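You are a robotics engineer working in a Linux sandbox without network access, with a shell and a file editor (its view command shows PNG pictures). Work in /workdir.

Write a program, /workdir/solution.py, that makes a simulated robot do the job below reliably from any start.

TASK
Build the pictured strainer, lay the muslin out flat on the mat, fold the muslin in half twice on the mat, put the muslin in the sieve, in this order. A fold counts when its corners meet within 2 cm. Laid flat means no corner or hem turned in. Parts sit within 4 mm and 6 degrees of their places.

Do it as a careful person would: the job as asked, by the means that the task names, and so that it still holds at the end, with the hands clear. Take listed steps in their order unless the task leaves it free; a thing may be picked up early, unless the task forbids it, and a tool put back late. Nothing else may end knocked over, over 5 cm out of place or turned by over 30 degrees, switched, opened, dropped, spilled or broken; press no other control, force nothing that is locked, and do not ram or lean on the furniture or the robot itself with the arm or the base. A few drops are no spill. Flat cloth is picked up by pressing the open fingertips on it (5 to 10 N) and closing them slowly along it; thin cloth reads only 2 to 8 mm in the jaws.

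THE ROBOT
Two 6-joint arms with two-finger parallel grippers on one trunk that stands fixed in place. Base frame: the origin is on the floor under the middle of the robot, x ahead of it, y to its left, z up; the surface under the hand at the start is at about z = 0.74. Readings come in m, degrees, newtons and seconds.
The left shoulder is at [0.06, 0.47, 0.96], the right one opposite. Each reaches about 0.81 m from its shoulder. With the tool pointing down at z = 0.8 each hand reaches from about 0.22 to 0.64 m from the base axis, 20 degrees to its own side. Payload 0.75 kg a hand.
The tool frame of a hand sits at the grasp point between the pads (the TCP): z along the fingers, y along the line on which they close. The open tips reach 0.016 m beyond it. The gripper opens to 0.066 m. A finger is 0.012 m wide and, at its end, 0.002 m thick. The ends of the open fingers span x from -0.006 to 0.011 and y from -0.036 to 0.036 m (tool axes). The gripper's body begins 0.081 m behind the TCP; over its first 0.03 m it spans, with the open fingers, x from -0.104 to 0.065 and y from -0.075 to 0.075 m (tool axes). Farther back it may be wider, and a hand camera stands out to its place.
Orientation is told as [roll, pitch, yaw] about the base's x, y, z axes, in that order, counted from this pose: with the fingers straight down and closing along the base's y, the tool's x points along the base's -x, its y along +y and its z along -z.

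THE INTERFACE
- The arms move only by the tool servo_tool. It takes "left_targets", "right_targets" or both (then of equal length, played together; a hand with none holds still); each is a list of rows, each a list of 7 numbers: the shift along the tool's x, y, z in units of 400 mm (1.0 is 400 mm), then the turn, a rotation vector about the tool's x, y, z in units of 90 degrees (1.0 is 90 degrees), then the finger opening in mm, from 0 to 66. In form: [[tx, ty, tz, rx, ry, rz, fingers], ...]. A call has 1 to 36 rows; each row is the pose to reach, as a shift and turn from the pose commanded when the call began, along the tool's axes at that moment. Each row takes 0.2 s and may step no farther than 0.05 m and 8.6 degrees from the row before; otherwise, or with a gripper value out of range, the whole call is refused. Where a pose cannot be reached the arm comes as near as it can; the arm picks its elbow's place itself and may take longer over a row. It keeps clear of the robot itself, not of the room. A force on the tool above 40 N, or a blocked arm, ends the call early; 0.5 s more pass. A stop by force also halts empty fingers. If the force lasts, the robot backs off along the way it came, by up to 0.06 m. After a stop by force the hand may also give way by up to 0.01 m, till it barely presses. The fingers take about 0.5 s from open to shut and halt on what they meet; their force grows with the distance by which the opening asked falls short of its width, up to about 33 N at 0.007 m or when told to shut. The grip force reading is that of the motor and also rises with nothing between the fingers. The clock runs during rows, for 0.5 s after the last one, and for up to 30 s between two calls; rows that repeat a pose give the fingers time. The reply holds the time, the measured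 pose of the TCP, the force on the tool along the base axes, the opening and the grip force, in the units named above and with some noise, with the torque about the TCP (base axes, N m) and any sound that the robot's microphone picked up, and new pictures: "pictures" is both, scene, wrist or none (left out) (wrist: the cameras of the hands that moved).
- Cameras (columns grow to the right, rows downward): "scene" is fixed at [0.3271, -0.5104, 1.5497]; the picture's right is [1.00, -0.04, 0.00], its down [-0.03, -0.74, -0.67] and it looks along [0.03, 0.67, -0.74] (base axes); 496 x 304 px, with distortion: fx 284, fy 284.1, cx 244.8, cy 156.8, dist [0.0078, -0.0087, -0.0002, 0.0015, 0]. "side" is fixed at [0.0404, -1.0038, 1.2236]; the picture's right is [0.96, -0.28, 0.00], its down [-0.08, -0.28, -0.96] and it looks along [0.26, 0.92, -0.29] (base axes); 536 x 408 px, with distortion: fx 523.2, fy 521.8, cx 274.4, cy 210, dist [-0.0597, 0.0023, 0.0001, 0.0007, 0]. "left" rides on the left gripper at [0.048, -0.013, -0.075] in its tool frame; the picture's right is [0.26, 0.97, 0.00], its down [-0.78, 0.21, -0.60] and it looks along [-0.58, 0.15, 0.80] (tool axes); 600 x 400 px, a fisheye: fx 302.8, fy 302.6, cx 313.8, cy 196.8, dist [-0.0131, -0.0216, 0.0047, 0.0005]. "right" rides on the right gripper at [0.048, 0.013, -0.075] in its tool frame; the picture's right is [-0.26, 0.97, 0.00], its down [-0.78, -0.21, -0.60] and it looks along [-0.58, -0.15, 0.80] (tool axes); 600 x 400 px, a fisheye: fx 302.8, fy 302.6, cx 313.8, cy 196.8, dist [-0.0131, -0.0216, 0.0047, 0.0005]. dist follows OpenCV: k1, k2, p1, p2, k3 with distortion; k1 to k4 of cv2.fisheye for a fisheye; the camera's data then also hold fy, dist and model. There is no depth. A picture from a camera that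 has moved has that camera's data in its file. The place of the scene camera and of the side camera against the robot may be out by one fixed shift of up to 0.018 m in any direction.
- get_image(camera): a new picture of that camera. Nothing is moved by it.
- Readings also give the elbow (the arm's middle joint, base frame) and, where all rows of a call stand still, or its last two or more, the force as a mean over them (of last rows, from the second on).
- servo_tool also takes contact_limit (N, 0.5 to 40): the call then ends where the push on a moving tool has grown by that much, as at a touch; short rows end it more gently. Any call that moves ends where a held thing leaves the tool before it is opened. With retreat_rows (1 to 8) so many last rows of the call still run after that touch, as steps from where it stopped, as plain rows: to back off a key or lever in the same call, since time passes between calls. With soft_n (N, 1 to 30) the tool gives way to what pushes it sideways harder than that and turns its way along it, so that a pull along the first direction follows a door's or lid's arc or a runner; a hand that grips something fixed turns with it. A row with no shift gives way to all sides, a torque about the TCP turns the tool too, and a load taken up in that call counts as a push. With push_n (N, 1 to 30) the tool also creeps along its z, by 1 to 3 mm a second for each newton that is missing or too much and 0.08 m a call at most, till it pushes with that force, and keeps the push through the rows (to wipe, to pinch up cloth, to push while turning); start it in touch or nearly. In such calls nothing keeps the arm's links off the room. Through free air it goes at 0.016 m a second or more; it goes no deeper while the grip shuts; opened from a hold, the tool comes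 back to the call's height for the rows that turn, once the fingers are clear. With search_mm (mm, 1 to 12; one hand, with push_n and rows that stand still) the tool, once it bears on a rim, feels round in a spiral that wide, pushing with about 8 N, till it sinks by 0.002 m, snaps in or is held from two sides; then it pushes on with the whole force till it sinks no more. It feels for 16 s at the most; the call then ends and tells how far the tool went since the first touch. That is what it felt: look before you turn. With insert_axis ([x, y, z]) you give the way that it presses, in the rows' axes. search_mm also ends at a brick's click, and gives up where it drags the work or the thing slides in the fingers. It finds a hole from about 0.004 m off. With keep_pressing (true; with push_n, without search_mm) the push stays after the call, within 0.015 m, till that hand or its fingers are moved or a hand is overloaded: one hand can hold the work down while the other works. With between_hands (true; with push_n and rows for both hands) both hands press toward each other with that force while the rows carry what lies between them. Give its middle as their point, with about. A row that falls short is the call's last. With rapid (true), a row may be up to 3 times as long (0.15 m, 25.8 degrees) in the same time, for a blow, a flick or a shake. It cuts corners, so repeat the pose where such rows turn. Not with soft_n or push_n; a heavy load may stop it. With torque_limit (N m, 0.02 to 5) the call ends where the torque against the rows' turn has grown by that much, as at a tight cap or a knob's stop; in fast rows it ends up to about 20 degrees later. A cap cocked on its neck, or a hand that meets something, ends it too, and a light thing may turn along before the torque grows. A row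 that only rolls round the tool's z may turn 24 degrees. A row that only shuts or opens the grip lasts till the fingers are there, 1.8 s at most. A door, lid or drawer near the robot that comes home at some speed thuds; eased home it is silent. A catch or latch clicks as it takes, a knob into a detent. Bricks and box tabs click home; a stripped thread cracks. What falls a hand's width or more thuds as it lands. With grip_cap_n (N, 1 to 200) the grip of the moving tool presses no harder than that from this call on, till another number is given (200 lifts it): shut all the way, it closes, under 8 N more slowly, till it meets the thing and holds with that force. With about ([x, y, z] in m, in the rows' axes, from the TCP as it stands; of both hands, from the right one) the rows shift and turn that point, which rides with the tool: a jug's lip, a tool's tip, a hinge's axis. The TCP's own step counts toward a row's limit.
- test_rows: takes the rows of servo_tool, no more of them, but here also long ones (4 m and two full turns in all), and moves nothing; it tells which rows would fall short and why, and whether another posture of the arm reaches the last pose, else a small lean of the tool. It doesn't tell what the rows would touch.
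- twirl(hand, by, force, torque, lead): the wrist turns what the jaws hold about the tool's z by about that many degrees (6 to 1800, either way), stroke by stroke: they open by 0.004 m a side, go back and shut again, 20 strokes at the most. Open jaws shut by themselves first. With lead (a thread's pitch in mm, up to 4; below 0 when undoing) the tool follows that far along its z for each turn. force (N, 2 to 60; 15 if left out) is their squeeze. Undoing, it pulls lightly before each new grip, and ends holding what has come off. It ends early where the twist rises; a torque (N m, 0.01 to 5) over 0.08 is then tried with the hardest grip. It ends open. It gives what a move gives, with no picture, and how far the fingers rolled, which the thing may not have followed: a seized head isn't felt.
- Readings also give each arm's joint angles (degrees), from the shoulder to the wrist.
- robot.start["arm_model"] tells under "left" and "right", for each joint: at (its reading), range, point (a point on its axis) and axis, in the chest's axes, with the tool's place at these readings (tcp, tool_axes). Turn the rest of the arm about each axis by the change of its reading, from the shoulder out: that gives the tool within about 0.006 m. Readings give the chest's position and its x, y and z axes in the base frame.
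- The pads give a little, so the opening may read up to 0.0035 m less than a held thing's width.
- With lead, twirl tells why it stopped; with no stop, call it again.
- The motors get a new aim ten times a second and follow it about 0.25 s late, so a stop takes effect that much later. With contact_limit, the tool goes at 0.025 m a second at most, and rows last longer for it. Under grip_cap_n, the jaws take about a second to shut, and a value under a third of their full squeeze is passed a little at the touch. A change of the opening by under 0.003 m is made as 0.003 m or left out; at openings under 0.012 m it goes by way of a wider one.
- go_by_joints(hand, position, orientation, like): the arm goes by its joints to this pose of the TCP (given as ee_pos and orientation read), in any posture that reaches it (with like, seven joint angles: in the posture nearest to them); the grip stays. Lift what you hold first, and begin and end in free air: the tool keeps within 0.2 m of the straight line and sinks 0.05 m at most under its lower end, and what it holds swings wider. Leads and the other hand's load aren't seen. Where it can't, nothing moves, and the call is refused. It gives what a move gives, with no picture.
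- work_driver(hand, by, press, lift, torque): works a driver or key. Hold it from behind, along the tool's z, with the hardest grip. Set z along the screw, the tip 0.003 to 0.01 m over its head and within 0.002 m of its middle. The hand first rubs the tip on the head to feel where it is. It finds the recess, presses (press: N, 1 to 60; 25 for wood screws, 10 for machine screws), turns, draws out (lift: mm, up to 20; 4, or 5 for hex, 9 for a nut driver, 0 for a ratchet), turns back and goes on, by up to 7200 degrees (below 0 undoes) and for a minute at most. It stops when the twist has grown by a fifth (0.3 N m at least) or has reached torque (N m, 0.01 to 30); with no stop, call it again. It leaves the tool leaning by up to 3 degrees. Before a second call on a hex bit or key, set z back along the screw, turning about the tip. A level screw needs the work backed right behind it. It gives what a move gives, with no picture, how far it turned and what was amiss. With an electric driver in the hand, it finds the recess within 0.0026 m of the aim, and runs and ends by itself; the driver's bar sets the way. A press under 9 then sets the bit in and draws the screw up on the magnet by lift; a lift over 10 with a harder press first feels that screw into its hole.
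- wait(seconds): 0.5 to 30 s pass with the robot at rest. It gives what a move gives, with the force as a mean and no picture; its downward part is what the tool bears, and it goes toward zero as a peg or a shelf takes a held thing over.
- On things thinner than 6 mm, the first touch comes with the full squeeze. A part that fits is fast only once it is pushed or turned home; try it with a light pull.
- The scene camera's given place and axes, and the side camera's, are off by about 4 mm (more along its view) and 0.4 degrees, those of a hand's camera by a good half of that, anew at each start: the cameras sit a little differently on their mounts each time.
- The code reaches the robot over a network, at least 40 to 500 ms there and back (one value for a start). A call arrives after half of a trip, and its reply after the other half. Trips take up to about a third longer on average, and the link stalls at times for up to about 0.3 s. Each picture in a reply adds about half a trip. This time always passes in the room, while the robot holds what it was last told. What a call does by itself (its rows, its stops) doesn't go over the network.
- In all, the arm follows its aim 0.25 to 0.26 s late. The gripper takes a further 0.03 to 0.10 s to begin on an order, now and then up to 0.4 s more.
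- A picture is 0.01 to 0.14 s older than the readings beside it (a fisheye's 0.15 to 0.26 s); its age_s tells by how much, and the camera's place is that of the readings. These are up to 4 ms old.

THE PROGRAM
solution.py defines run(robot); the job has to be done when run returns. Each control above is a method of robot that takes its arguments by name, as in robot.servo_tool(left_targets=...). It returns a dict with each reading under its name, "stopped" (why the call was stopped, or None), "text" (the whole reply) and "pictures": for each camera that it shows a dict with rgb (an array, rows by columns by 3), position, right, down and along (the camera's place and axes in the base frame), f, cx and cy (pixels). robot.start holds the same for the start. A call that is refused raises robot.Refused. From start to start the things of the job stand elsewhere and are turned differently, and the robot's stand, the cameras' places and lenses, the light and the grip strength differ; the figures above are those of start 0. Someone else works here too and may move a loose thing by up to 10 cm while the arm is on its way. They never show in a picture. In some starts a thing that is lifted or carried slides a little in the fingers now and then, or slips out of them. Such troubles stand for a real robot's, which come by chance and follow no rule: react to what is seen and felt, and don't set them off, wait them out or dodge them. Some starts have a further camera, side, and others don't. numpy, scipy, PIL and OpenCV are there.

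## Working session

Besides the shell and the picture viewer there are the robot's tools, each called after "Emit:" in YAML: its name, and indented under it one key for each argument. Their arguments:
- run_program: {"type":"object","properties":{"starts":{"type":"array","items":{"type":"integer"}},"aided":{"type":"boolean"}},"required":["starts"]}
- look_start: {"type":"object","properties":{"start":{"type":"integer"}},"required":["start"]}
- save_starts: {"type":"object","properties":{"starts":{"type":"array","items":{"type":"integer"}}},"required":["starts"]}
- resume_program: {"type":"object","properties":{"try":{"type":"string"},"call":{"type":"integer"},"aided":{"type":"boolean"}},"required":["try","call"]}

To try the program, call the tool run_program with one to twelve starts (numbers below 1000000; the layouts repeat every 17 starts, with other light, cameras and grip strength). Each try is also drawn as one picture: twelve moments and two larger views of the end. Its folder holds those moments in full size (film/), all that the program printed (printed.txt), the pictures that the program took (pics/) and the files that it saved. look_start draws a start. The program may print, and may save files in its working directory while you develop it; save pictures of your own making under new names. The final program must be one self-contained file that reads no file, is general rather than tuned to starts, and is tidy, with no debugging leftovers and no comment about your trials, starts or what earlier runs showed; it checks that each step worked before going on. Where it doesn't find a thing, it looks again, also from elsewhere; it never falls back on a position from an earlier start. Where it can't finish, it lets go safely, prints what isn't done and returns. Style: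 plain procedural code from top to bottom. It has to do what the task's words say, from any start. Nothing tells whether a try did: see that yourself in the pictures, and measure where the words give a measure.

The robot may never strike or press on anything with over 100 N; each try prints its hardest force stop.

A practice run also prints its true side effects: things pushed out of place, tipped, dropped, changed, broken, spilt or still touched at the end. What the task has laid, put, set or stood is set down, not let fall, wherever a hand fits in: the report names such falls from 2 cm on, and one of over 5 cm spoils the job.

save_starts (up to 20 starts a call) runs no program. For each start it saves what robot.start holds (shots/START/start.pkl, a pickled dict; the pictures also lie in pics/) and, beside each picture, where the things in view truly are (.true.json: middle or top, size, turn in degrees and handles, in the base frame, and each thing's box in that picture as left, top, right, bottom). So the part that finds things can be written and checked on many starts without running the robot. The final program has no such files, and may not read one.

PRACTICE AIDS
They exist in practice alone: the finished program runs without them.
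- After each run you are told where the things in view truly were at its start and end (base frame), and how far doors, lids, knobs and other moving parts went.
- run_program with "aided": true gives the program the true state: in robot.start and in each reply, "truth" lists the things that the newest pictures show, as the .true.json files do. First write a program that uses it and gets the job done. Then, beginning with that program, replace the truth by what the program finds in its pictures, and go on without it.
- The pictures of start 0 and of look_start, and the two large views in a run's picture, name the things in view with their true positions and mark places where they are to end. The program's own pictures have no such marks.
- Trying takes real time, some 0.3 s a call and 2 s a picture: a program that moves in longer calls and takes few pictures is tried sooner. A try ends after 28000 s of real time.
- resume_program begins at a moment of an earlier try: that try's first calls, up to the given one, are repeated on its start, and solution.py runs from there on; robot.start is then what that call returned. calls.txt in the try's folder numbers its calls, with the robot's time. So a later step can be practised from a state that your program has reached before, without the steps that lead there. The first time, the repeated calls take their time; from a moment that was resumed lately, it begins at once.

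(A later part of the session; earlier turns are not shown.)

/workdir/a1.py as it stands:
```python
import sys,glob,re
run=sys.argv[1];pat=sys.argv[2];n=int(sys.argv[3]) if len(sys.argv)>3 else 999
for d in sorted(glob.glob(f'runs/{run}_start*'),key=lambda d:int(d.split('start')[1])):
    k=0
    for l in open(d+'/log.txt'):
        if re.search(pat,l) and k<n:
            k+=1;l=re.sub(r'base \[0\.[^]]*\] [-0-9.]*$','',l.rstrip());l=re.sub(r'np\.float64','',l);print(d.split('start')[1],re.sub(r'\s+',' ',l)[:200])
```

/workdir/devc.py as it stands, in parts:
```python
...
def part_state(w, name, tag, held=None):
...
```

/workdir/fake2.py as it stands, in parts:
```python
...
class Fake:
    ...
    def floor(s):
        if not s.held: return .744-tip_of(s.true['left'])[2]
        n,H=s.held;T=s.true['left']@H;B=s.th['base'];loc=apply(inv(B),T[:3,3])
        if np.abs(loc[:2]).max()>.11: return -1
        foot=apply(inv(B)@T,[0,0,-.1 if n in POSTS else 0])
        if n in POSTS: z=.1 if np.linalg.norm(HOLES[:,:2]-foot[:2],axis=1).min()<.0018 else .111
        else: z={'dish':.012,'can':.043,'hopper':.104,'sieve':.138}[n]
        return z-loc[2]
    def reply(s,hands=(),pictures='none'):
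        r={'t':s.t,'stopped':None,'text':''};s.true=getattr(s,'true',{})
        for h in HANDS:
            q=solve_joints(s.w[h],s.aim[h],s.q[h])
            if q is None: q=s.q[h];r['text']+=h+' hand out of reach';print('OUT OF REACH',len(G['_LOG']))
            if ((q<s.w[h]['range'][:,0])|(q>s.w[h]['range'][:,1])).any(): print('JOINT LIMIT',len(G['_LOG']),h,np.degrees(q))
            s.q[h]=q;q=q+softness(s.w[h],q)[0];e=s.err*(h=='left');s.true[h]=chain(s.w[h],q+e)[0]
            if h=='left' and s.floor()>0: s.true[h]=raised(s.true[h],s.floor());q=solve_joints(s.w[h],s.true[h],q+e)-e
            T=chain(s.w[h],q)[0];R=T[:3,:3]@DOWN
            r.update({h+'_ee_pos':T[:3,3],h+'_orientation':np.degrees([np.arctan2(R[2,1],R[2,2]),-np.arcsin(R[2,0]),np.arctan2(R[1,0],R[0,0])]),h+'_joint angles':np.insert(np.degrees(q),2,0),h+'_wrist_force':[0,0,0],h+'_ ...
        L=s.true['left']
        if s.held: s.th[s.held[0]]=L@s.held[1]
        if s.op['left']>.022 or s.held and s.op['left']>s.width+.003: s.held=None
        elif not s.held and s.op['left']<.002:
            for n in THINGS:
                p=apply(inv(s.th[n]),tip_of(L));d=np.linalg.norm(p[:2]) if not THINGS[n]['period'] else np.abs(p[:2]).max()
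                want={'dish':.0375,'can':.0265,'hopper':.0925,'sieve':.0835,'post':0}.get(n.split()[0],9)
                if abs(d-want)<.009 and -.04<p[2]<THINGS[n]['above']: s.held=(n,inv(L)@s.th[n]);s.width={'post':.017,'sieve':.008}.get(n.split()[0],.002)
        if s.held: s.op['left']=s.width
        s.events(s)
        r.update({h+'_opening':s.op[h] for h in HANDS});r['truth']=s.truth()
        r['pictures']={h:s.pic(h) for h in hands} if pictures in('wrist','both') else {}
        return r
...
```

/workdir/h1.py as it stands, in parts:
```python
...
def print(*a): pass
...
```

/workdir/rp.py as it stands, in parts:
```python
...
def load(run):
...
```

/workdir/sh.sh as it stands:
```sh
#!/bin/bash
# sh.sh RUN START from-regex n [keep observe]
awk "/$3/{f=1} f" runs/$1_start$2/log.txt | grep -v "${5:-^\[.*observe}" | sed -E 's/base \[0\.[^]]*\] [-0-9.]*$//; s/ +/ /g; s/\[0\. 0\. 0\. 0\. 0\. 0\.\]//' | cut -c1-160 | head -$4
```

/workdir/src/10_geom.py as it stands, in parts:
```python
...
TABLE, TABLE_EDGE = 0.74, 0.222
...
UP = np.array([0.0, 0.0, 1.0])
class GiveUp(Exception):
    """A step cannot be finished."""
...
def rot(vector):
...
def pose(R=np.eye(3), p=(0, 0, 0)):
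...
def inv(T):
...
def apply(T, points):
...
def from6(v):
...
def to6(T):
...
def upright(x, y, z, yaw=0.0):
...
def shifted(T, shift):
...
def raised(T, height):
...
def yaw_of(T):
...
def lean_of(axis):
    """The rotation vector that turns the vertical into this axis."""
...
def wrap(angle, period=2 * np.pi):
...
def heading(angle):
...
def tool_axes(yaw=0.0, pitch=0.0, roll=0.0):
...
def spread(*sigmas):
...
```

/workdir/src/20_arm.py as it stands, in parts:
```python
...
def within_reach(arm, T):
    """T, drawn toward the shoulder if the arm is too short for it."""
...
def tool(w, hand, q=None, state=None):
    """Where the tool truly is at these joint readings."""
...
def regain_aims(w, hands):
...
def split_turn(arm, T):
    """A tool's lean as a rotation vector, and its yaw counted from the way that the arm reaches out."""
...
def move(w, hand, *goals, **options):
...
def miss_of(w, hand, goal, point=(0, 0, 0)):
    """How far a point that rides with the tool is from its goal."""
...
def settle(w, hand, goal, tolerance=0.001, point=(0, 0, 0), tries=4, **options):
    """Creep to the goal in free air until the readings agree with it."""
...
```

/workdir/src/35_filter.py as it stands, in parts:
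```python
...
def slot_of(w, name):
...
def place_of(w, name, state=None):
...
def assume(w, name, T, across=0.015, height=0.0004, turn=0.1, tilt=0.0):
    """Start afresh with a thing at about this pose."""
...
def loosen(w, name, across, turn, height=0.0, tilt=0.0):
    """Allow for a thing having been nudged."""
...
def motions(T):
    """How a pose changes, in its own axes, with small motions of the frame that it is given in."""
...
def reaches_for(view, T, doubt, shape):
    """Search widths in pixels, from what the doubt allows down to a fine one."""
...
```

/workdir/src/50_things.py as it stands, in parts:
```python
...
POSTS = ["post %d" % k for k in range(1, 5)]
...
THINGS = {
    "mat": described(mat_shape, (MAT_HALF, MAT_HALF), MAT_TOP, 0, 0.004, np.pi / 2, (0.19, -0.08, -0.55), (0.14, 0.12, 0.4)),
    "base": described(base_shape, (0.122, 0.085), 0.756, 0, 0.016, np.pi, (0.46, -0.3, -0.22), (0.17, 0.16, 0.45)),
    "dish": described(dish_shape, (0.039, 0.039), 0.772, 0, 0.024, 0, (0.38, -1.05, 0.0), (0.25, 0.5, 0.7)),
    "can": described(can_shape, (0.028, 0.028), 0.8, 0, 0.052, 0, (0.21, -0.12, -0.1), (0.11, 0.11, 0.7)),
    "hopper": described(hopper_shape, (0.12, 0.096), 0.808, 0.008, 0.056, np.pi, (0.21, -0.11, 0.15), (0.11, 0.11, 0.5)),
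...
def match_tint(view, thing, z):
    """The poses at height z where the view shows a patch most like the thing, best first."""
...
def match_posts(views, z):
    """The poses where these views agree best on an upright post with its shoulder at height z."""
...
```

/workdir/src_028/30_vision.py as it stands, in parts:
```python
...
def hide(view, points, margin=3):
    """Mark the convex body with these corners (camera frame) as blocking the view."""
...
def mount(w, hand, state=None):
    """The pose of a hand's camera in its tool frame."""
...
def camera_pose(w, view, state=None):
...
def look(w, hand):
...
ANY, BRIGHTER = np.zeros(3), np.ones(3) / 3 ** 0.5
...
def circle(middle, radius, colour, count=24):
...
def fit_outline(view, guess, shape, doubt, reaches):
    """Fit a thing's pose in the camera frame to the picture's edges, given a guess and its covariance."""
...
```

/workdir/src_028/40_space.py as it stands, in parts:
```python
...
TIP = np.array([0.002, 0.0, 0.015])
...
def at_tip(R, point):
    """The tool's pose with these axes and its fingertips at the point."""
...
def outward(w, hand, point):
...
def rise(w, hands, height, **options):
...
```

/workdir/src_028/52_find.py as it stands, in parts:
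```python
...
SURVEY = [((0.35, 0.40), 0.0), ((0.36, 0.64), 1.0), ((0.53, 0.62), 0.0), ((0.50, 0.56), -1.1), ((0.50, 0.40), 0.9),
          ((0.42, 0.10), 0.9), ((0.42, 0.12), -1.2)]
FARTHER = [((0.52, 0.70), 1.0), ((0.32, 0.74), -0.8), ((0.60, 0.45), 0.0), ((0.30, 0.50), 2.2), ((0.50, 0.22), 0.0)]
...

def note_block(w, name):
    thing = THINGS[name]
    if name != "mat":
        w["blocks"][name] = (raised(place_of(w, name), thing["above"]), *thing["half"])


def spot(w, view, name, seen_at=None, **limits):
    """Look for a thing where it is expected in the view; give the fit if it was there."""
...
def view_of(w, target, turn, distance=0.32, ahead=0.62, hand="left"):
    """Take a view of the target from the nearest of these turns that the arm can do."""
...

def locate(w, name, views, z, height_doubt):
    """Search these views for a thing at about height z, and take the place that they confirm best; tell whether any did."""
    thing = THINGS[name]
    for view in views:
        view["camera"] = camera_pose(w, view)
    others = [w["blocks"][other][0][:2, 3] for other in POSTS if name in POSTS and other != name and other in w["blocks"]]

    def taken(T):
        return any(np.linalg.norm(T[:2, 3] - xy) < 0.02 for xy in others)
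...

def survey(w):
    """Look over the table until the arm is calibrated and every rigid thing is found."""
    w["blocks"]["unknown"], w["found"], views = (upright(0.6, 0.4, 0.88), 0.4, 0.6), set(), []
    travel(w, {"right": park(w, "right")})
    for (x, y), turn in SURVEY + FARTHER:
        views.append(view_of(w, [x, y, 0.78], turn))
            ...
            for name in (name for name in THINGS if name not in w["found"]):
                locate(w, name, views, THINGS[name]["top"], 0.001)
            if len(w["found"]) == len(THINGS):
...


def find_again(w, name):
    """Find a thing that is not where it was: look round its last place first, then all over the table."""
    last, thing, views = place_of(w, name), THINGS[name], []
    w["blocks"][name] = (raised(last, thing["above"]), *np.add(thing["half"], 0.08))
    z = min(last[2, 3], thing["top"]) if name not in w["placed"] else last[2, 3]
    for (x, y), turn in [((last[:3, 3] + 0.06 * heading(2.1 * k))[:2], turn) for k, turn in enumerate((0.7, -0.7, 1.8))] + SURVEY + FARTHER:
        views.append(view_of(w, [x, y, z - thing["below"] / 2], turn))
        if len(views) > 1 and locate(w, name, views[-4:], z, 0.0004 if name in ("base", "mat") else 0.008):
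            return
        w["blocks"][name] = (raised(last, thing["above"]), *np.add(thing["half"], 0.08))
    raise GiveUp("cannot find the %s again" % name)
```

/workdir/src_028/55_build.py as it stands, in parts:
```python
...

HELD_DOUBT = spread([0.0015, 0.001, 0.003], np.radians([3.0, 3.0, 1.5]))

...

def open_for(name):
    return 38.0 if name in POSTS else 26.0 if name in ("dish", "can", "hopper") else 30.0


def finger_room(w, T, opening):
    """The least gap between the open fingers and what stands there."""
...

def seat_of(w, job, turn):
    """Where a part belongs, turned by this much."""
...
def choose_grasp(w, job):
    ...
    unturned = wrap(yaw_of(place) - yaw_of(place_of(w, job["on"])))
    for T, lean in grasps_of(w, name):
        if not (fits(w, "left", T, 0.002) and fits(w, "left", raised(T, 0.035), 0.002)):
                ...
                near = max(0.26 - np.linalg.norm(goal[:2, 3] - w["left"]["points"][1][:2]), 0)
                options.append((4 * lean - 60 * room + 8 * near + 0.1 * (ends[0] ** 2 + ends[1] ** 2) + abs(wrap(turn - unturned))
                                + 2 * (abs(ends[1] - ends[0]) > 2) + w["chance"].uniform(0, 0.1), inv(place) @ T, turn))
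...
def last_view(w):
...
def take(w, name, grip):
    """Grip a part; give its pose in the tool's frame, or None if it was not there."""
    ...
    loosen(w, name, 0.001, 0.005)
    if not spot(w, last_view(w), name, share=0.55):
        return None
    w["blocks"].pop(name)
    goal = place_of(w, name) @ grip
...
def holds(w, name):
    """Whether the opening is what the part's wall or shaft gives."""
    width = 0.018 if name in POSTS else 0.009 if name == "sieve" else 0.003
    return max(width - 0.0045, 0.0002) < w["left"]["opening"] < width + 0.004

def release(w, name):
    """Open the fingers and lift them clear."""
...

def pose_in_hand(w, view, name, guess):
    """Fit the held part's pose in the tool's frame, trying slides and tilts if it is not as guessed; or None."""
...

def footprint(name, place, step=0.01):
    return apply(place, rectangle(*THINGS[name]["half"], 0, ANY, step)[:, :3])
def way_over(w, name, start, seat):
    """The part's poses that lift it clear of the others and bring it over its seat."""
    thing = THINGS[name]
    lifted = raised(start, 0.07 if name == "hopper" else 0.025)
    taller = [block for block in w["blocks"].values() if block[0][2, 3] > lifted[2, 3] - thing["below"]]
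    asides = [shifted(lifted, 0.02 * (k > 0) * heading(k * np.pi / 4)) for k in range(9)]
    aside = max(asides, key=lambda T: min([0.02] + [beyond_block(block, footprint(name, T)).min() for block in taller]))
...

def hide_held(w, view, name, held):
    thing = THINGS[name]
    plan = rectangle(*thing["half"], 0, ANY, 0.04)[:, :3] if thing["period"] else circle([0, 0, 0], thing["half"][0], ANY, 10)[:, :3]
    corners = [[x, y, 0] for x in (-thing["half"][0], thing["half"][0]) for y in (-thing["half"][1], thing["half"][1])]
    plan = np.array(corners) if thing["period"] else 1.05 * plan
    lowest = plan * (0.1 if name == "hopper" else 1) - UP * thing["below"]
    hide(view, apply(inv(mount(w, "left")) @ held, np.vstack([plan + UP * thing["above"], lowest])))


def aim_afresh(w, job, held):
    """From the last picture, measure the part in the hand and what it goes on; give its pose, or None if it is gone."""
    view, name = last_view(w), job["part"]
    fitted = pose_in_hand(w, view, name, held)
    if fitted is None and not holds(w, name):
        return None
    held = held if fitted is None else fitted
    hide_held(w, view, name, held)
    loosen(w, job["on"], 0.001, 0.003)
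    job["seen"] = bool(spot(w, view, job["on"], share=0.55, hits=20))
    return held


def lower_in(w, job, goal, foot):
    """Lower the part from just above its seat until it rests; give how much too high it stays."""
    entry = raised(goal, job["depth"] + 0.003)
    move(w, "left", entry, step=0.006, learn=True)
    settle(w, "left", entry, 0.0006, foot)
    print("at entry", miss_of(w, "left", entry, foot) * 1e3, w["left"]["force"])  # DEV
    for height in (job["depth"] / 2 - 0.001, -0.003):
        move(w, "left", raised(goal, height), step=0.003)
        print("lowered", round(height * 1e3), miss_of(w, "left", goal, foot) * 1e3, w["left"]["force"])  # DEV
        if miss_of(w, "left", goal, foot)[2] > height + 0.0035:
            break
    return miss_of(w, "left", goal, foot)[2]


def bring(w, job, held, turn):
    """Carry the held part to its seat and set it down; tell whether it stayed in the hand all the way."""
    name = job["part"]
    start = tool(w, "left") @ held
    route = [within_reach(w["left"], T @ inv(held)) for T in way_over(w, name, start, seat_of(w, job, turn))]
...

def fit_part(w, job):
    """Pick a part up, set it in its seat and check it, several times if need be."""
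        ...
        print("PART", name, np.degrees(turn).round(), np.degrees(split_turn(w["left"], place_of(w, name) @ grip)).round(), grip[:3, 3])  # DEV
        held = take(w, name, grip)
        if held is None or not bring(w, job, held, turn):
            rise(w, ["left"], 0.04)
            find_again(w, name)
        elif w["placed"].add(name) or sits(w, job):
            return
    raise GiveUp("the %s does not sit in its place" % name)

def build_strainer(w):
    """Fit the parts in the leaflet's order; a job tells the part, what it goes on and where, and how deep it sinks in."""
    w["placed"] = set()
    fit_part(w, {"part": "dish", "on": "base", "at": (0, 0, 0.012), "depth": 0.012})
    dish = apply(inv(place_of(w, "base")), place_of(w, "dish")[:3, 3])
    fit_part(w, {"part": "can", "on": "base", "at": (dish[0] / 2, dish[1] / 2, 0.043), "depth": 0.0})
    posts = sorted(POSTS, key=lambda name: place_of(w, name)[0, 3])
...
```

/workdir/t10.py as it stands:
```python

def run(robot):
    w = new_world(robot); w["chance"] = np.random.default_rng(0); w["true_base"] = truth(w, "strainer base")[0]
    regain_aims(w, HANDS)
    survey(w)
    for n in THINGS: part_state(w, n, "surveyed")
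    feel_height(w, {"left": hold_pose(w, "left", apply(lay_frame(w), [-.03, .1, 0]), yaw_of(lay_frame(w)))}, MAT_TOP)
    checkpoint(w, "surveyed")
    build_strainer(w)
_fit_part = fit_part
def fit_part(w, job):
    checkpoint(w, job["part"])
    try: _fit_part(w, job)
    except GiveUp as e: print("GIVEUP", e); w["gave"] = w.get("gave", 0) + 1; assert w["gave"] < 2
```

```bash
cd /workdir && grep -h "stopped:" runs/0[12]*/log.txt | sed -E 's/^\[[^]]*\] //; s/[0-9.]+/N/g' | sort | uniq -c | sort -rn | head; ./sh.sh 028 15 'PART dish' 22; cat runs/028_start15/calls.txt | sed -n 18,26p | cut -c1-200; python3 - <<'E'
import pickle
s,L=pickle.load(open('/workdir/runs/028_start15/log.pkl','rb'))
for k,(n,a,r) in enumerate(L):
    if r.get('stopped'): print(k,r['text'][:900]); break
E
```

```text
     45 stopped: stopped in row N (left hand): the held thing left the tool; the commanded pose is now the measured one
     28 stopped: stopped in row N (right hand): the held thing left the tool; the commanded pose is now the measured one
      9 stopped: stopped in row N (right hand): the force on the tool passed its limit at N N (the readings are from after the stop); the commanded pose is now the measured one
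      1 stopped: stopped in row N (left hand): the force on the tool passed its limit at N N (the readings are from after the stop); the commanded pose is now the measured one
[ 20 131.2] PART dish -89.0 [ 0. -0. -0.] [ 0.002 -0.0375 0.007 ]
[ 22 137.4] at grasp [-0.76 -0.1849 -0.4824] [-2.4 0.1 -0.7]
[ 23 138.6] gripped 0.0024 20.8
[ 25 143.5] stopped: stopped in row 9 (left hand): the held thing left the tool; the commanded pose is now the measured one
[ 25 143.5] in hand dish 12 0.23 [ 0. 0. 0.012 0. -0.2269 0. ] [ 0.3 -0.1 13.3 0.8 0.2 -0.2] 0.0
[ 29 153.0] locate dish 4 0 [0. 0. 0.772 0. ]
[ 30 159.0] locate dish 6 122 [ 0.5611 0.477 0.7665 -0. ]
[ 30 159.0] PART dish -89.0 [ 0. -0. -30.] [0.0205 0.0315 0.007 ]
[ 34 174.8] locate dish 3 0 [0. 0. 0.7665 0. ]
[ 35 180.7] locate dish 4 147 [0.5606 0.4782 0.7685 0. ]
[ 35 180.7] PART dish -89.0 [ 0. -0. -30.] [0.0205 0.0315 0.007 ]
[ 39 196.3] locate dish 3 0 [0. 0. 0.7685 0. ]
[ 40 202.3] locate dish 4 128 [0.5602 0.4783 0.7684 0. ]
[ 40 202.3] PART dish -89.0 [ 0. -0. -30.] [0.0205 0.0315 0.007 ]
[ 44 217.8] locate dish 3 0 [0. 0. 0.7684 0. ]
[ 45 223.6] locate dish 4 154 [0.5605 0.4786 0.7688 0. ]
[ 45 223.6] PART dish -89.0 [ 0. -0. -30.] [0.0205 0.0315 0.007 ]
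[ 49 239.2] locate dish 3 0 [0. 0. 0.7688 0. ]
[ 50 245.1] locate dish 4 139 [0.5604 0.4781 0.7691 0. ]
[ 50 245.1] GIVEUP the dish does not sit in its place
[ 50 245.1] checkpoint can
[ 50 245.1] PART can -89.0 [ 0. -0. 30.] [ 0.015 -0.0219 -0.003 ]
18 128.4 s servo_tool
19 129.4 s servo_tool
20 131.2 s servo_tool
21 135.3 s servo_tool
22 137.4 s servo_tool
23 138.6 s servo_tool
24 140.6 s servo_tool
25 143.5 s servo_tool
26 145.8 s servo_tool
24 t: 143.5
left_ee_pos: [0.5093, 0.4738, 0.8642]
left_orientation: [-0.8, 0.0, 0.0]
left_wrist_force: [1.4, -0.8, 0.3]
left_wrist_torque: [0.01, 0.06, 0.04]
left_opening: 0.0
left_grasp_force: 16.2
left_joint angles: [-0.8, 25.8, 0.0, 92.1, 0.9, 62.2, -1.3]
left_elbow: [0.2441, 0.473, 1.204]
right_ee_pos: [0.3195, -0.3309, 1.0501]
right_orientation: [0.0, -11.5, 74.6]
right_wrist_force: [-1.2, -0.2, -0.2]
right_wrist_torque: [-0.03, -0.01, 0.03]
right_opening: 0.066
right_grasp_force: 0.0
right_joint angles: [22.0, -17.1, 0.0, 110.6, 9.2, 79.5, -53.7]
right_elbow: [0.0308, -0.482, 1.2639]
left joints allow a turn about the tool's z of: [170.0, -170.0]
chest position: [0.0001, 0.0, 0.9601]
chest axes: [[1.0, 0.0, 0.0], [0.0, 1.0, 0.0], [0.0, 0.0, 1.0]]
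stopped in row 9 (left hand): the held thing left the tool; the commanded pose is now the measured one
```

```bash
cd /workdir && python3 - <<'E'
import re
p='src/52_find.py'; s=open(p).read()
s=s.replace('''def note_block(w, name):
    thing = THINGS[name]
    if name != "mat":
        w["blocks"][name] = (raised(place_of(w, name), thing["above"]), *thing["half"])
''','''def levelled(T):
    return pose(rot(-lean_of(T[:3, 2])) @ T[:3, :3], T[:3, 3])


def tilt_of(T):
    return np.linalg.norm(lean_of(T[:3, 2]))


def note_block(w, name, margin=0.0):
    thing, place = THINGS[name], place_of(w, name)
    if name != "mat":
        top = raised(levelled(place), thing["above"] + max(thing["half"]) * np.sin(tilt_of(place)))
        w["blocks"][name] = (top, *np.add(thing["half"], margin))


def beyond_block(block, points):
    """How far points lie outside a block, seen from above."""
    top, half_x, half_y = block
    return np.linalg.norm(np.maximum(np.abs(apply(inv(top), points)[..., :2]) - [half_x, half_y], 0), axis=-1)
''')
a=s.index('def locate('); b=s.index('def survey(')
s=s[:a]+'''def vacant(w, name, T):
    """Whether no other thing is known to be where this one might seem to be."""
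    others, room = (POSTS, 0.011) if name in POSTS else (["sieve", "hopper"], 0.001) if name in ("dish", "can") else ([], 0)
    return all(beyond_block(w["blocks"][other], T[:3, 3]) > room for other in others if other != name and other in w["blocks"])


def locate(w, name, views, z, height=0.001, tilt=0.0):
    """Search these views for a thing at about height z, and take the pose that they confirm best; tell whether any did."""
    thing = THINGS[name]
    for view in views:
        view["camera"] = camera_pose(w, view)
    guesses = match_posts(views, z) if name in POSTS else [T for view in views for T in match_tint(view, thing, z)]
    guesses = [T for T in guesses if vacant(w, name, T)][:6]
    if tilt > 0.1:
        guesses += [pose(rot(0.3 * heading(k * np.pi / 3)) @ T[:3, :3], T[:3, 3]) for T in guesses[:3] for k in range(6)]
    if name not in w["slots"]:
        assume(w, name, upright(0, 0, z))
    before, best = (w["state"], w["doubt"]), (0.0, None)
    w["quiet"] = True  # DEV
    for T in guesses:
        w["state"], w["doubt"] = before[0].copy(), before[1].copy()
        assume(w, name, T, 0.005, height, 0.05, tilt)
        seen = [fit for view in views if (fit := spot(w, view, name, share=0.68))]
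        merit = sum(fit["hits"] * fit["share"] ** 2 for fit in seen) * (len(seen) > 1 and vacant(w, name, place_of(w, name)))
        best = max(best, (merit, (w["state"], w["doubt"])), key=lambda option: option[0])
        if merit > 0 and sum(fit["share"] > 0.85 for fit in seen) >= min(len(views), 3):
            break
    w["quiet"] = False  # DEV
    w["state"], w["doubt"] = best[1] or before
    print("locate", name, len(guesses), round(best[0]), w["state"][slot_of(w, name)])  # DEV
    w["blocks"].pop(name, None)
    if best[0] > 0:
        w["found"].add(name)
        note_block(w, name)
    return best[0] > 0


'''+s[b:]
s=s.replace('locate(w, name, views, THINGS[name]["top"], 0.001)','locate(w, name, views, THINGS[name]["top"])')
a=s.index('def find_again(')
s=s[:a]+'''def find_again(w, name):
    """Find a thing that is not where it was: look round its last place first, then all over the table."""
    last, views = place_of(w, name)[:3, 3], []
    doubts = (0.0004, 0.0) if name in ("base", "mat") else (0.008, 0.05 if name in POSTS else 0.15)
    nearby = [((last + 0.06 * heading(2.1 * k))[:2], turn) for k, turn in enumerate((0.7, -0.7, 1.8))]
    for (x, y), turn in nearby + SURVEY + FARTHER:
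        note_block(w, name, 0.08)
        views.append(view_of(w, [x, y, last[2] - THINGS[name]["below"] / 2], turn))
        if len(views) > 1 and locate(w, name, views[-4:], last[2], *doubts):
            return
    raise GiveUp("cannot find the %s again" % name)
'''
open(p,'w').write(s)

p='src/55_build.py'; s=open(p).read()
a=s.index('HELD_DOUBT'); b=s.index('def finger_room')
s=s[:a]+'''HELD_DOUBT = spread([0.0015, 0.001, 0.002], np.radians([2.0, 2.0, 1.5]))
SLIPS = [np.r_[0, 0, slide, np.radians(turn), 0] for slide in (0.0, 0.006, 0.012)
         for turn in ((0, 0), (5, 0), (-5, 0), (11, 0), (-11, 0), (0, 6), (0, -6), (0, 13), (0, -13))]

# Where the fingertips meet on a part (how far out and down, how far they lean in, at how many places round it),
# how wide it is there, and how far the fingers open (mm). The hopper is taken across its lip and the plate's edge.
GRIPS = {"dish": {"out": 0.0375, "down": 0.01, "lean": 0.0, "places": 12, "width": 0.003, "open": 26.0},
         "can": {"out": 0.0265, "down": 0.018, "lean": 0.0, "places": 12, "width": 0.003, "open": 26.0},
         "hopper": {"out": 0.1043, "down": 0.0032, "lean": 0.28, "places": 2, "width": 0.0306, "open": 46.0},
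         "sieve": {"out": 0.0835, "down": 0.02, "lean": 0.0, "places": 4, "width": 0.009, "open": 30.0},
         **dict.fromkeys(POSTS, {"width": 0.018, "open": 38.0})}


def grasps_of(w, name):
    """The left tool's poses that grip a part where it stands, each with a cost."""
    place, grip = place_of(w, name), GRIPS[name]
    if name in POSTS:
        way = outward(w, "left", place[:3, 3]) - yaw_of(place)
        return [(place @ pose(R, -UP * 0.011 - R @ [0.003, 0, 0]), 4 * lean) for lean in (0.0, 0.12, 0.24, 0.36)
                for R in (tool_axes(way + turn, -lean) for turn in np.arange(-1.2, 1.3, 0.3))]
    return [(place @ at_tip(rot(heading(angle + np.pi / 2) * grip["lean"]) @ tool_axes(angle + flip),
                            grip["out"] * heading(angle) - UP * grip["down"]), -10 * (place[2, :3] @ heading(angle)) * grip["out"])
            for angle in np.arange(grip["places"]) * 2 * np.pi / grip["places"] for flip in (-np.pi / 2, np.pi / 2)]


'''+s[b:]
s=s.replace('open_for(name)','GRIPS[name]["open"]')
s=s.replace('for T, lean in grasps_of(w, name):','for T, cost in grasps_of(w, name):').replace('(4 * lean - 60 * room','(cost - 60 * room')
s=s.replace('name, share=0.55):\n        return None\n    w["blocks"].pop(name)','name, share=0.48):\n        return None\n    w["blocks"].pop(name)')
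s=s.replace('''    width = 0.018 if name in POSTS else 0.009 if name == "sieve" else 0.003
''','''    width = GRIPS[name]["width"]
''')
a=s.index('def pose_in_hand'); b=s.index('def footprint')
s=s[:a]+'''def pose_in_hand(w, view, name, gripped):
    """Fit the held part's pose in the tool's frame, trying slides and tilts if it is not as it was gripped."""
    shape, to_camera, options = THINGS[name]["shape"], inv(mount(w, "left")), [(0.0, gripped)]
    for slip in SLIPS:
        held = pose(p=TIP / 2) @ from6(slip) @ pose(p=-TIP / 2) @ gripped
        doubt = motions(held) @ HELD_DOUBT @ motions(held).T
        fit = fit_outline(view, to_camera @ held, shape, doubt, reaches_for(view, to_camera @ held, doubt, shape))
        if fit["share"] > (0.7 if slip.any() else 0.45) and fit["hits"] > 15:
            options.append((fit["share"] * fit["hits"] / (1.4 if slip.any() else 1.0), inv(to_camera) @ fit["pose"]))
        if not slip.any(): first = fit  # DEV
        if fit["share"] > (0.9 if slip.any() else 0.75):
            break
    print("in hand", name, first["hits"], round(first["share"], 2), round(max(o[0] for o in options), 1), (to6(max(options, key=lambda option: option[0])[1] @ inv(gripped)) * [1e3, 1e3, 1e3, 57.3, 57.3, 57.3]).round(1), w["left"]["opening"])  # DEV
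    return max(options, key=lambda option: option[0])[1]


'''+s[b:]
s=s.replace('''    lifted = raised(start, 0.07 if name == "hopper" else 0.025)
''','''    lifted = raised(start, (0.07 if name == "hopper" else 0.025) + max(thing["half"]) * np.sin(tilt_of(start)))
''').replace('''    asides = [shifted(lifted, 0.02''','''    asides = [shifted(levelled(lifted), 0.02''')
a=s.index('def hide_held'); b=s.index('def fit_part')
s=s[:a]+'''def hide_held(w, view, name, held):
    thing = THINGS[name]
    half_x, half_y = thing["half"]
    plan = np.array([[x, y, 0] for x in (-half_x, half_x) for y in (-half_y, half_y)])
    plan = plan if thing["period"] else circle([0, 0, 0], 1.05 * half_x, ANY, 10)[:, :3]
    lowest = plan * (0.1 if name == "hopper" else 1) - UP * thing["below"]
    hide(view, apply(inv(mount(w, "left")) @ held, np.vstack([plan + UP * thing["above"], lowest])))


def aim_afresh(w, job, gripped):
    """From the last picture, measure the part in the hand and what it goes on; give the part's pose in the tool's frame."""
    view = last_view(w)
    held = pose_in_hand(w, view, job["part"], gripped)
    hide_held(w, view, job["part"], held)
    loosen(w, job["on"], 0.001, 0.003)
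    job["seen"] = bool(spot(w, view, job["on"], share=0.55, hits=20))
    return held


def lower_in(w, job, goal, foot):
    """Lower the part from just above its seat until it rests; tell whether it sank in."""
    entry = raised(goal, job["depth"] + 0.005)
    move(w, "left", entry, step=0.006, learn=True)
    settle(w, "left", entry, 0.0006, foot)
    print("at entry", miss_of(w, "left", entry, foot) * 1e3, w["left"]["force"])  # DEV
    free = w["left"]["force"][2]
    for height in (job["depth"] / 2 - 0.001, -0.002) if job["depth"] else (-0.001,):
        move(w, "left", raised(goal, height), step=0.003)
        print("lowered", round(height * 1e3), miss_of(w, "left", goal, foot) * 1e3, w["left"]["force"])  # DEV
        if height > 0 and (w["left"]["force"][2] > free + 5 or miss_of(w, "left", goal, foot)[2] > height + 0.0035):
            return False
    return miss_of(w, "left", goal, foot)[2] < max(job["depth"] / 2, 0.004)


def move_holding(w, name, *goals, **options):
    """Move the held part; tell whether it is still in the hand."""
    for _ in range(3):
        if move(w, "left", *goals, **options) or not holds(w, name):
            break
        regain_aims(w, ["left"])
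        goals = goals[-2:]
    return holds(w, name)


def bring(w, job, gripped, turn):
    """Carry the held part to its seat and set it down; tell whether it stayed in the hand all the way."""
    name = job["part"]
    route = [within_reach(w["left"], T @ inv(gripped)) for T in way_over(w, name, tool(w, "left") @ gripped, seat_of(w, job, turn))]
    if not (move_holding(w, name, route[0], step=0.01) and move_holding(w, name, *route[1:], step=0.03, pictures="wrist")):
        return False
    part_state(w, name, "over", gripped)  # DEV
    held = aim_afresh(w, job, gripped)
    part_state(w, name, "measured", held)  # DEV
    for attempt in range(6):
        near = raised(seat_of(w, job, turn) @ inv(held), job["depth"] + 0.011)
        if not move_holding(w, name, near, step=0.015, learn=True, pictures="wrist"):
            return False
        held = aim_afresh(w, job, gripped)
        part_state(w, name, "near", held)  # DEV
        goal = shifted(seat_of(w, job, turn) @ inv(held), 0.0015 * (attempt > 1) * heading(1.6 * attempt))
        if lower_in(w, job, goal, apply(held, [0, 0, -0.1 if name in POSTS else 0])) or not job["depth"]:
            break
        regain_aims(w, ["left"])
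    if not holds(w, name):
        return False
    assume(w, name, upright(*(tool(w, "left") @ held)[:3, 3], yaw_of(seat_of(w, job, turn))), 0.002, 0.003, 0.02, 0.03)
    release(w, name)
    return True


def sits(w, job):
    """Whether a picture shows the part in its seat."""
    name, thing = job["part"], THINGS[job["part"]]
    note_block(w, name)
    middle = place_of(w, "base")[:3, 3] + UP * (place_of(w, name)[2, 3] - THINGS["base"]["top"] - 0.02)
    turn = split_turn(w["left"], tool(w, "left"))[2] - outward(w, "left", middle)
    seen = False
    for own in ([turn] if thing["period"] else [None, turn]) + [turn - np.sign(turn) * 1.2]:
        view = look(w, "left") if own is None else view_of(w, middle, own, 0.3 if thing["period"] else 0.24, 0.5)
        loosen(w, job["on"], 0.001, 0.003)
        spot(w, view, job["on"], share=0.55)
        if spot(w, view, name, share=0.55):
            seen, off = True, inv(seat_of(w, job, 0.0)) @ place_of(w, name)
            print("off seat", name, off[:3, 3] * 1e3, np.degrees([wrap(yaw_of(off), thing["period"] or 7), tilt_of(off)]))  # DEV
            part_state(w, name, "set")  # DEV
            if (np.linalg.norm(off[:2, 3]) < 0.0032 and abs(off[2, 3]) < 0.003 and tilt_of(off) < (0.03 if thing["period"] else 0.07)
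                    and (not thing["period"] or abs(wrap(yaw_of(off), thing["period"])) < 0.07)):
                return True
    if not seen:
        find_again(w, name)
    return False


'''+s[b:]
s=s.replace('''        held = take(w, name, grip)
        if held is None or not bring(w, job, held, turn):
            rise(w, ["left"], 0.04)
            find_again(w, name)
        elif w["placed"].add(name) or sits(w, job):
            return
''','''        gripped = take(w, name, grip)
        if gripped is not None and bring(w, job, gripped, turn):
            if sits(w, job):
                return
            continue
        if gripped is not None:
            assume(w, name, upright(*(tool(w, "left") @ gripped)[:2, 3], THINGS[name]["below"] + TABLE + 0.006))
        regain_aims(w, ["left"])
        rise(w, ["left"], 0.04)
        find_again(w, name)
''').replace('    w["placed"] = set()\n','').replace('dish[1] / 2, 0.043)','dish[1] / 2, 0.044)')
open(p,'w').write(s)

p='fake2.py'; s=open(p).read()
s=s.replace("'can':.043","'can':.044").replace("'hopper':.0925,'sieve':.0835,'post':0}","'hopper':.1043,'sieve':.0835,'post':0}").replace("{'post':.017,'sieve':.008}","{'post':.017,'sieve':.008,'hopper':.029}")
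s=s.replace("if s.op['left']>.022 or s.held and s.op['left']>s.width+.003: s.held=None","if s.held and s.op['left']>s.width+.003: s.held=None")
open(p,'w').write(s)
E
./mk t10.py && time python3 fake2.py 0 && grep -v observe /tmp/fk/0/log.txt | cut -c1-170 | tail -42
```

```text
start 0
wall 52 cpu 69 [111 260.7]   true sieve set in base [ -0.1   0.2 121. ] yaw 0.0 tilt 0 believed [  0.   -0.2 121.2] tilt 0.2 base [0.333, 0.348, 0.748] -89.0
[ 75 180.6] checkpoint post 3
[ 75 180.6] PART post 3 -91.0 [ 0. -0. 19.] [ 0.0028  0.001  -0.011 ]
[ 77 187.2] at grasp [-0.0018 -0.0006 -0.008 ] [0 0 0]
[ 78 188.3] gripped 0.017 0
[ 80 194.1]   true post 3 over in base [-105.9   60.    79. ] yaw 0.07 tilt 0 believed [-106.    60.    79.7] tilt 0.0 base [0.333, 0.348, 0.748] -89.0
[ 80 194.1] in hand post 3 63 0.93 58.4 [-0.1 -0.   0.4 -0.  -0.1 -0. ] 0.017
[ 80 194.1]   true post 3 measured in base [-105.9   60.    79. ] yaw 0.07 tilt 0 believed [-105.9   59.9   79.2] tilt 0.1 base [0.333, 0.348, 0.748] -89.0
[ 81 195.8] in hand post 3 60 0.9 53.7 [-0.1 -0.   0.4 -0.  -0.1 -0. ] 0.017
[ 81 195.8]   true post 3 near in base [-106.    60.    71.8] yaw 0.07 tilt 0 believed [-106.    59.9   72. ] tilt 0.0 base [0.333, 0.348, 0.748] -89.0
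[ 82 197.5] at entry [-0.0051  0.0002 -0.0093] [0 0 0]
[ 83 199.8] lowered 4 [-0.0069  0.0003  4.4904] [0 0 0]
[ 84 201.9] lowered -2 [-0.0108  0.0004  0.1576] [0 0 0]
[ 87 205.3] off seat post 3 [-0.0531  0.2098  1.2301] [-90.9146   0.0032]
[ 87 205.3]   true post 3 set in base [-106.1   60.    50. ] yaw 0.07 tilt 0 believed [-105.9   59.8   51.2] tilt 0.0 base [0.333, 0.348, 0.748] -89.0
[ 87 205.3] checkpoint hopper
[ 87 205.3] PART hopper 0.0 [-16.  -0.   1.] [ 0.1084 -0.002   0.0112]
[ 89 211.1] at grasp [-0.0035 -0.0045 -0.0149] [0 0 0]
[ 90 212.2] gripped 0.029 0
[ 92 219.6]   true hopper over in base [ -0.1   0.2 160. ] yaw 0.0 tilt 0 believed [ -0.    0.  160.4] tilt 0.0 base [0.333, 0.348, 0.748] -89.0
[ 92 219.6] in hand hopper 61 0.64 39.2 [ 0.1 -0.  -0.   0.   0.1 -0.1] 0.029
[ 92 219.6]   true hopper measured in base [ -0.1   0.2 160. ] yaw 0.0 tilt 0 believed [  0.   -0.2 160.5] tilt 0.1 base [0.333, 0.348, 0.748] -89.0
[ 93 221.9] in hand hopper 61 0.64 39.2 [ 0.2 -0.  -0.  -0.   0.1 -0.1] 0.029
[ 93 221.9]   true hopper near in base [ -0.1   0.3 101.6] yaw 0.0 tilt 0 believed [ -0.  -0. 102.] tilt 0.0 base [0.333, 0.348, 0.748] -89.0
[ 94 223.6] at entry [-0.0015 -0.0002 -0.0047] [0 0 0]
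[ 95 225.9] lowered 4 [-0.0019 -0.0003  4.4949] [0 0 0]
[ 96 228.0] lowered -2 [-0.0081  0.0006  0.3217] [0 0 0]
[ 99 233.9] off seat hopper [-0.0114  0.1925  0.1164] [0.0421 0.059 ]
[ 99 233.9]   true hopper set in base [-0.1  0.2 80. ] yaw 0.0 tilt 0 believed [ 0.  -0.2 80.1] tilt 0.1 base [0.333, 0.348, 0.748] -89.0
[ 99 233.9] checkpoint sieve
[ 99 233.9] PART sieve 0.0 [ 0. -0. -7.] [ 0.0835 -0.002  -0.005 ]
[101 239.5] at grasp [-0.0145  0.0006 -0.0348] [0 0 0]
[102 240.6] gripped 0.008 0
[104 247.0]   true sieve over in base [ -0.1   0.1 145.9] yaw 0.0 tilt 0 believed [  0.   -0.2 146.1] tilt 0.1 base [0.333, 0.348, 0.748] -89.0
[104 247.0] in hand sieve 10 1.0 0.0 [-0. -0.  0.  0.  0.  0.] 0.008
[104 247.0]   true sieve measured in base [ -0.1   0.1 145.9] yaw 0.0 tilt 0 believed [  0.   -0.2 146.1] tilt 0.1 base [0.333, 0.348, 0.748] -89.0
[105 248.7] in hand sieve 10 1.0 0.0 [-0. -0.  0.  0.  0.  0.] 0.008
[105 248.7]   true sieve near in base [ -0.1   0.3 139.9] yaw 0.0 tilt 0 believed [ -0.    0.  140.1] tilt 0.1 base [0.333, 0.348, 0.748] -89.0
[106 250.6] at entry [-0.0008  0.0001  0.0041] [0 0 0]
[107 252.9] lowered 3 [-0.0007  0.0001  3.0016] [0 0 0]
[108 254.8] lowered -2 [-0.0049  0.0006  0.1032] [0 0 0]
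[111 260.7] off seat sieve [-0.0245  0.0619  0.1155] [-0.1053  0.1742]
[111 260.7]   true sieve set in base [ -0.1   0.2 121. ] yaw 0.0 tilt 0 believed [  0.   -0.2 121.2] tilt 0.2 base [0.333, 0.348, 0.748] -89.0
real	0m52.009s
user	1m8.235s
sys	0m0.981s
```

```bash
cd /workdir && python3 a1.py 028 'in hand sieve' 2; python3 -c "
import cv2,numpy as np
cv2.imwrite('v/a.png',np.hstack([cv2.imread('/tmp/fk/0/p%03d.png'%k) for k in (92,104)]))"
```

```text
0 [216 600.9] in hand sieve 23 0.96 [0. 0. 0.012 0. 0. 0. ] [ 0.2 4.1 17.7 -5.6 0.6 0.1] 0.0073
0 [217 603.5] in hand sieve 23 0.96 [0. 0. 0. 0. 0. 0.] [-0. 0. -0.1 0. 0.4 -0.1] 0.0073
2 [150 447.2] in hand sieve 15 1.0 [0. 0. 0. 0. 0. 0.] [-0.1 -1. 1.2 -0.3 -1.1 0.4] 0.0075
2 [151 449.0] in hand sieve 15 1.0 [0. 0. 0. 0. 0. 0.] [-0.1 -0.9 1.1 -0.4 -1.1 0.3] 0.0075
5 [199 612.8] in hand sieve 7 0.88 [0. 0. 0. 0. 0. 0.] [ 0. -0.8 1.5 -0.6 0. 0. ] 0.0074
5 [200 614.7] in hand sieve 7 0.88 [0. 0. 0. 0. 0. 0.] [ 0. -0.9 1.5 -0.6 0. 0. ] 0.0074
8 [160 470.9] in hand sieve 27 1.0 [0. 0. 0.012 0. 0. 0. ] [ 0. 3.5 16.6 -5.4 0.2 -0.3] 0.0073
8 [161 473.4] in hand sieve 27 1.0 [0. 0. 0. 0. 0. 0.] [-0. -0. -0.2 0. 0.5 -0.2] 0.0073
10 [154 463.0] in hand sieve 23 0.96 [0. 0. 0. 0. 0. 0.] [-0. 1.6 3.4 -0.9 0.4 -0.1] 0.0074
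10 [155 464.9] in hand sieve 24 1.0 [0. 0. 0. 0. 0. 0.] [ 0. 0. 0.1 -0.1 0.5 -0.2] 0.0074
11 [199 535.5] in hand sieve 10 1.0 [0. 0. 0. 0. 0. 0.] [-0. -0.5 0.9 0. -0.2 0.1] 0.0073
11 [200 537.4] in hand sieve 10 1.0 [0. 0. 0. 0. 0. 0.] [-0. -0.5 0.9 -0. -0.2 0. ] 0.0073
13 [231 762.1] in hand sieve 24 0.96 [0. 0. 0. 0. 0. 0.] [ 0. 1. 3.3 -0.9 0. 0.5] 0.0072
13 [232 764.0] in hand sieve 24 0.96 [0. 0. 0. 0. 0. 0.] [-0. 0. 0. -0. 0.1 -0.1] 0.0072
16 [151 467.5] in hand sieve 12 1.0 [0. 0. 0. 0. 0. 0.] [-0. -0.2 0.4 -0.5 0. 0.1] 0.0074
16 [152 469.3] in hand sieve 12 1.0 [0. 0. 0. 0. 0. 0.] [ 0. -0.2 0.6 -0.4 0.2 0.1] 0.0074
```

View /workdir/v/a.png

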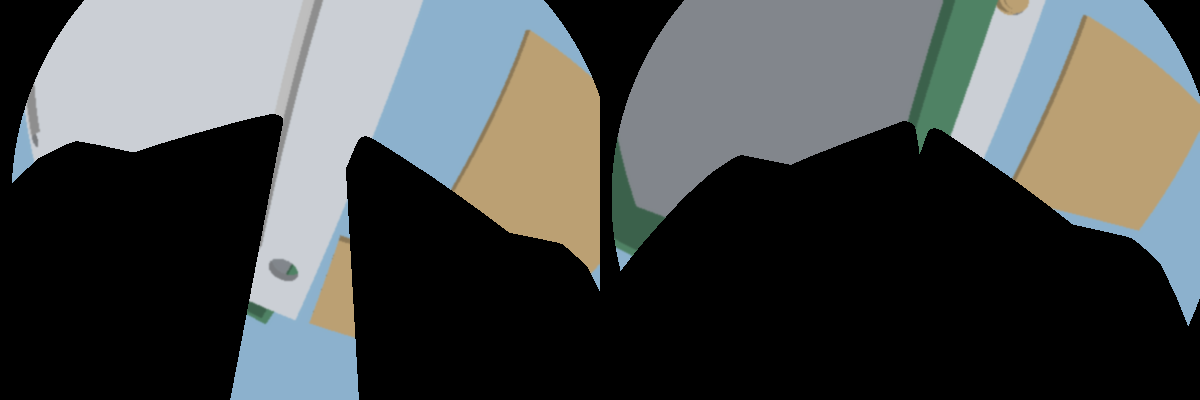

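```bash
cd /workdir && cat s7.py | head -40; python3 s7.py 2>&1 | tail -40; ls runs | sed 's/_start.*//' | uniq -c | tr '\n' ' '
```

```text
import sys,re,glob,numpy as np
for run in sys.argv[1:]:
  for d in sorted(glob.glob(f'runs/{run}_start*'),key=lambda d:int(d.split('start')[1])):
    S=[];n=0;last=None
    for l in open(d+'/log.txt'):
        m=re.search(r'cloth (seen|down|pinched|end|hanging).*?(\[\[.*?\]\]) ([\d.]+)',l)
        if 'fold plan' in l:
            n+=1
            if n==1: S.append(('flat',last,''))
        if m:
            last=np.array(eval(m[2]))
            if n: S.append((m[1]+str(n),last,m[3]))
    if n<2: continue
    c=[s[1] for s in S if s[0]=='seen1'][0]
    # frame of strip: u along the strip toward the end that stays
    k=0 if np.linalg.norm(c[0]-c[1])<.1 else 1
    A,B=[k,(k+1)%4],[(k+2)%4,(k+3)%4]
    f=[s[1] for s in S if s[0]=='seen2']
    if not f: continue
    f=f[0]
    if np.linalg.norm((f-c)[A],axis=1).sum()>np.linalg.norm((f-c)[B],axis=1).sum(): A,B=B,A
    A=sorted(A,key=lambda i:c[i,2]);B=sorted(B,key=lambda i:c[i,2])
    o=c[A].mean(0);u=o-c[B].mean(0);u[2]=0;u/=np.linalg.norm(u);v=np.cross([0,0,1],u)
    hang=[s[1] for s in S if s[0]=='hanging1'][0]; 
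    if v@(c.mean(0)-hang.mean(0))>0: v=-v
    print(d.split('/')[1],'stay',A,'move',B,'(u outward along strip, v toward the open side)')
    for t,c2,op in S:
        if t in('seen1','down2','seen2') : print('   ',t,op,[tuple(np.round([(c2[i]-o)@u*1e3,(c2[i]-o)@v*1e3,c2[i,2]*1e3-744]).astype(int).tolist()) for i in A+B], 'spread %.0f'%(1e3*np.linalg.norm(c2[:,None]-c2[None],axis=2).max()))
      1 002       2 003       2 004       1 005       1 007       6 008       8 009      12 010       1 011       1 012       1 013       1 014      12 015       1 016       1 017       1 018       1 019       1 020       1 021       1 022      12 023       1 024       1 025      12 026      10 027      12 028 
```

```bash
cd /workdir && python3 s7.py 015 023 026 027 | sed 's/ (u outward.*//' | grep -v down2 | paste - - - | sed -E 's/ +/ /g; s/\t/ |/g' | cut -c1-230
```

```text
Traceback (most recent call last):
  File "/workdir/s7.py", line 24, in <module>
    hang=[s[1] for s in S if s[0]=='hanging1'][0];
         ~~~~~~~~~~~~~~~~~~~~~~~~~~~~~~~~~~~~~^^^
IndexError: list index out of range
```

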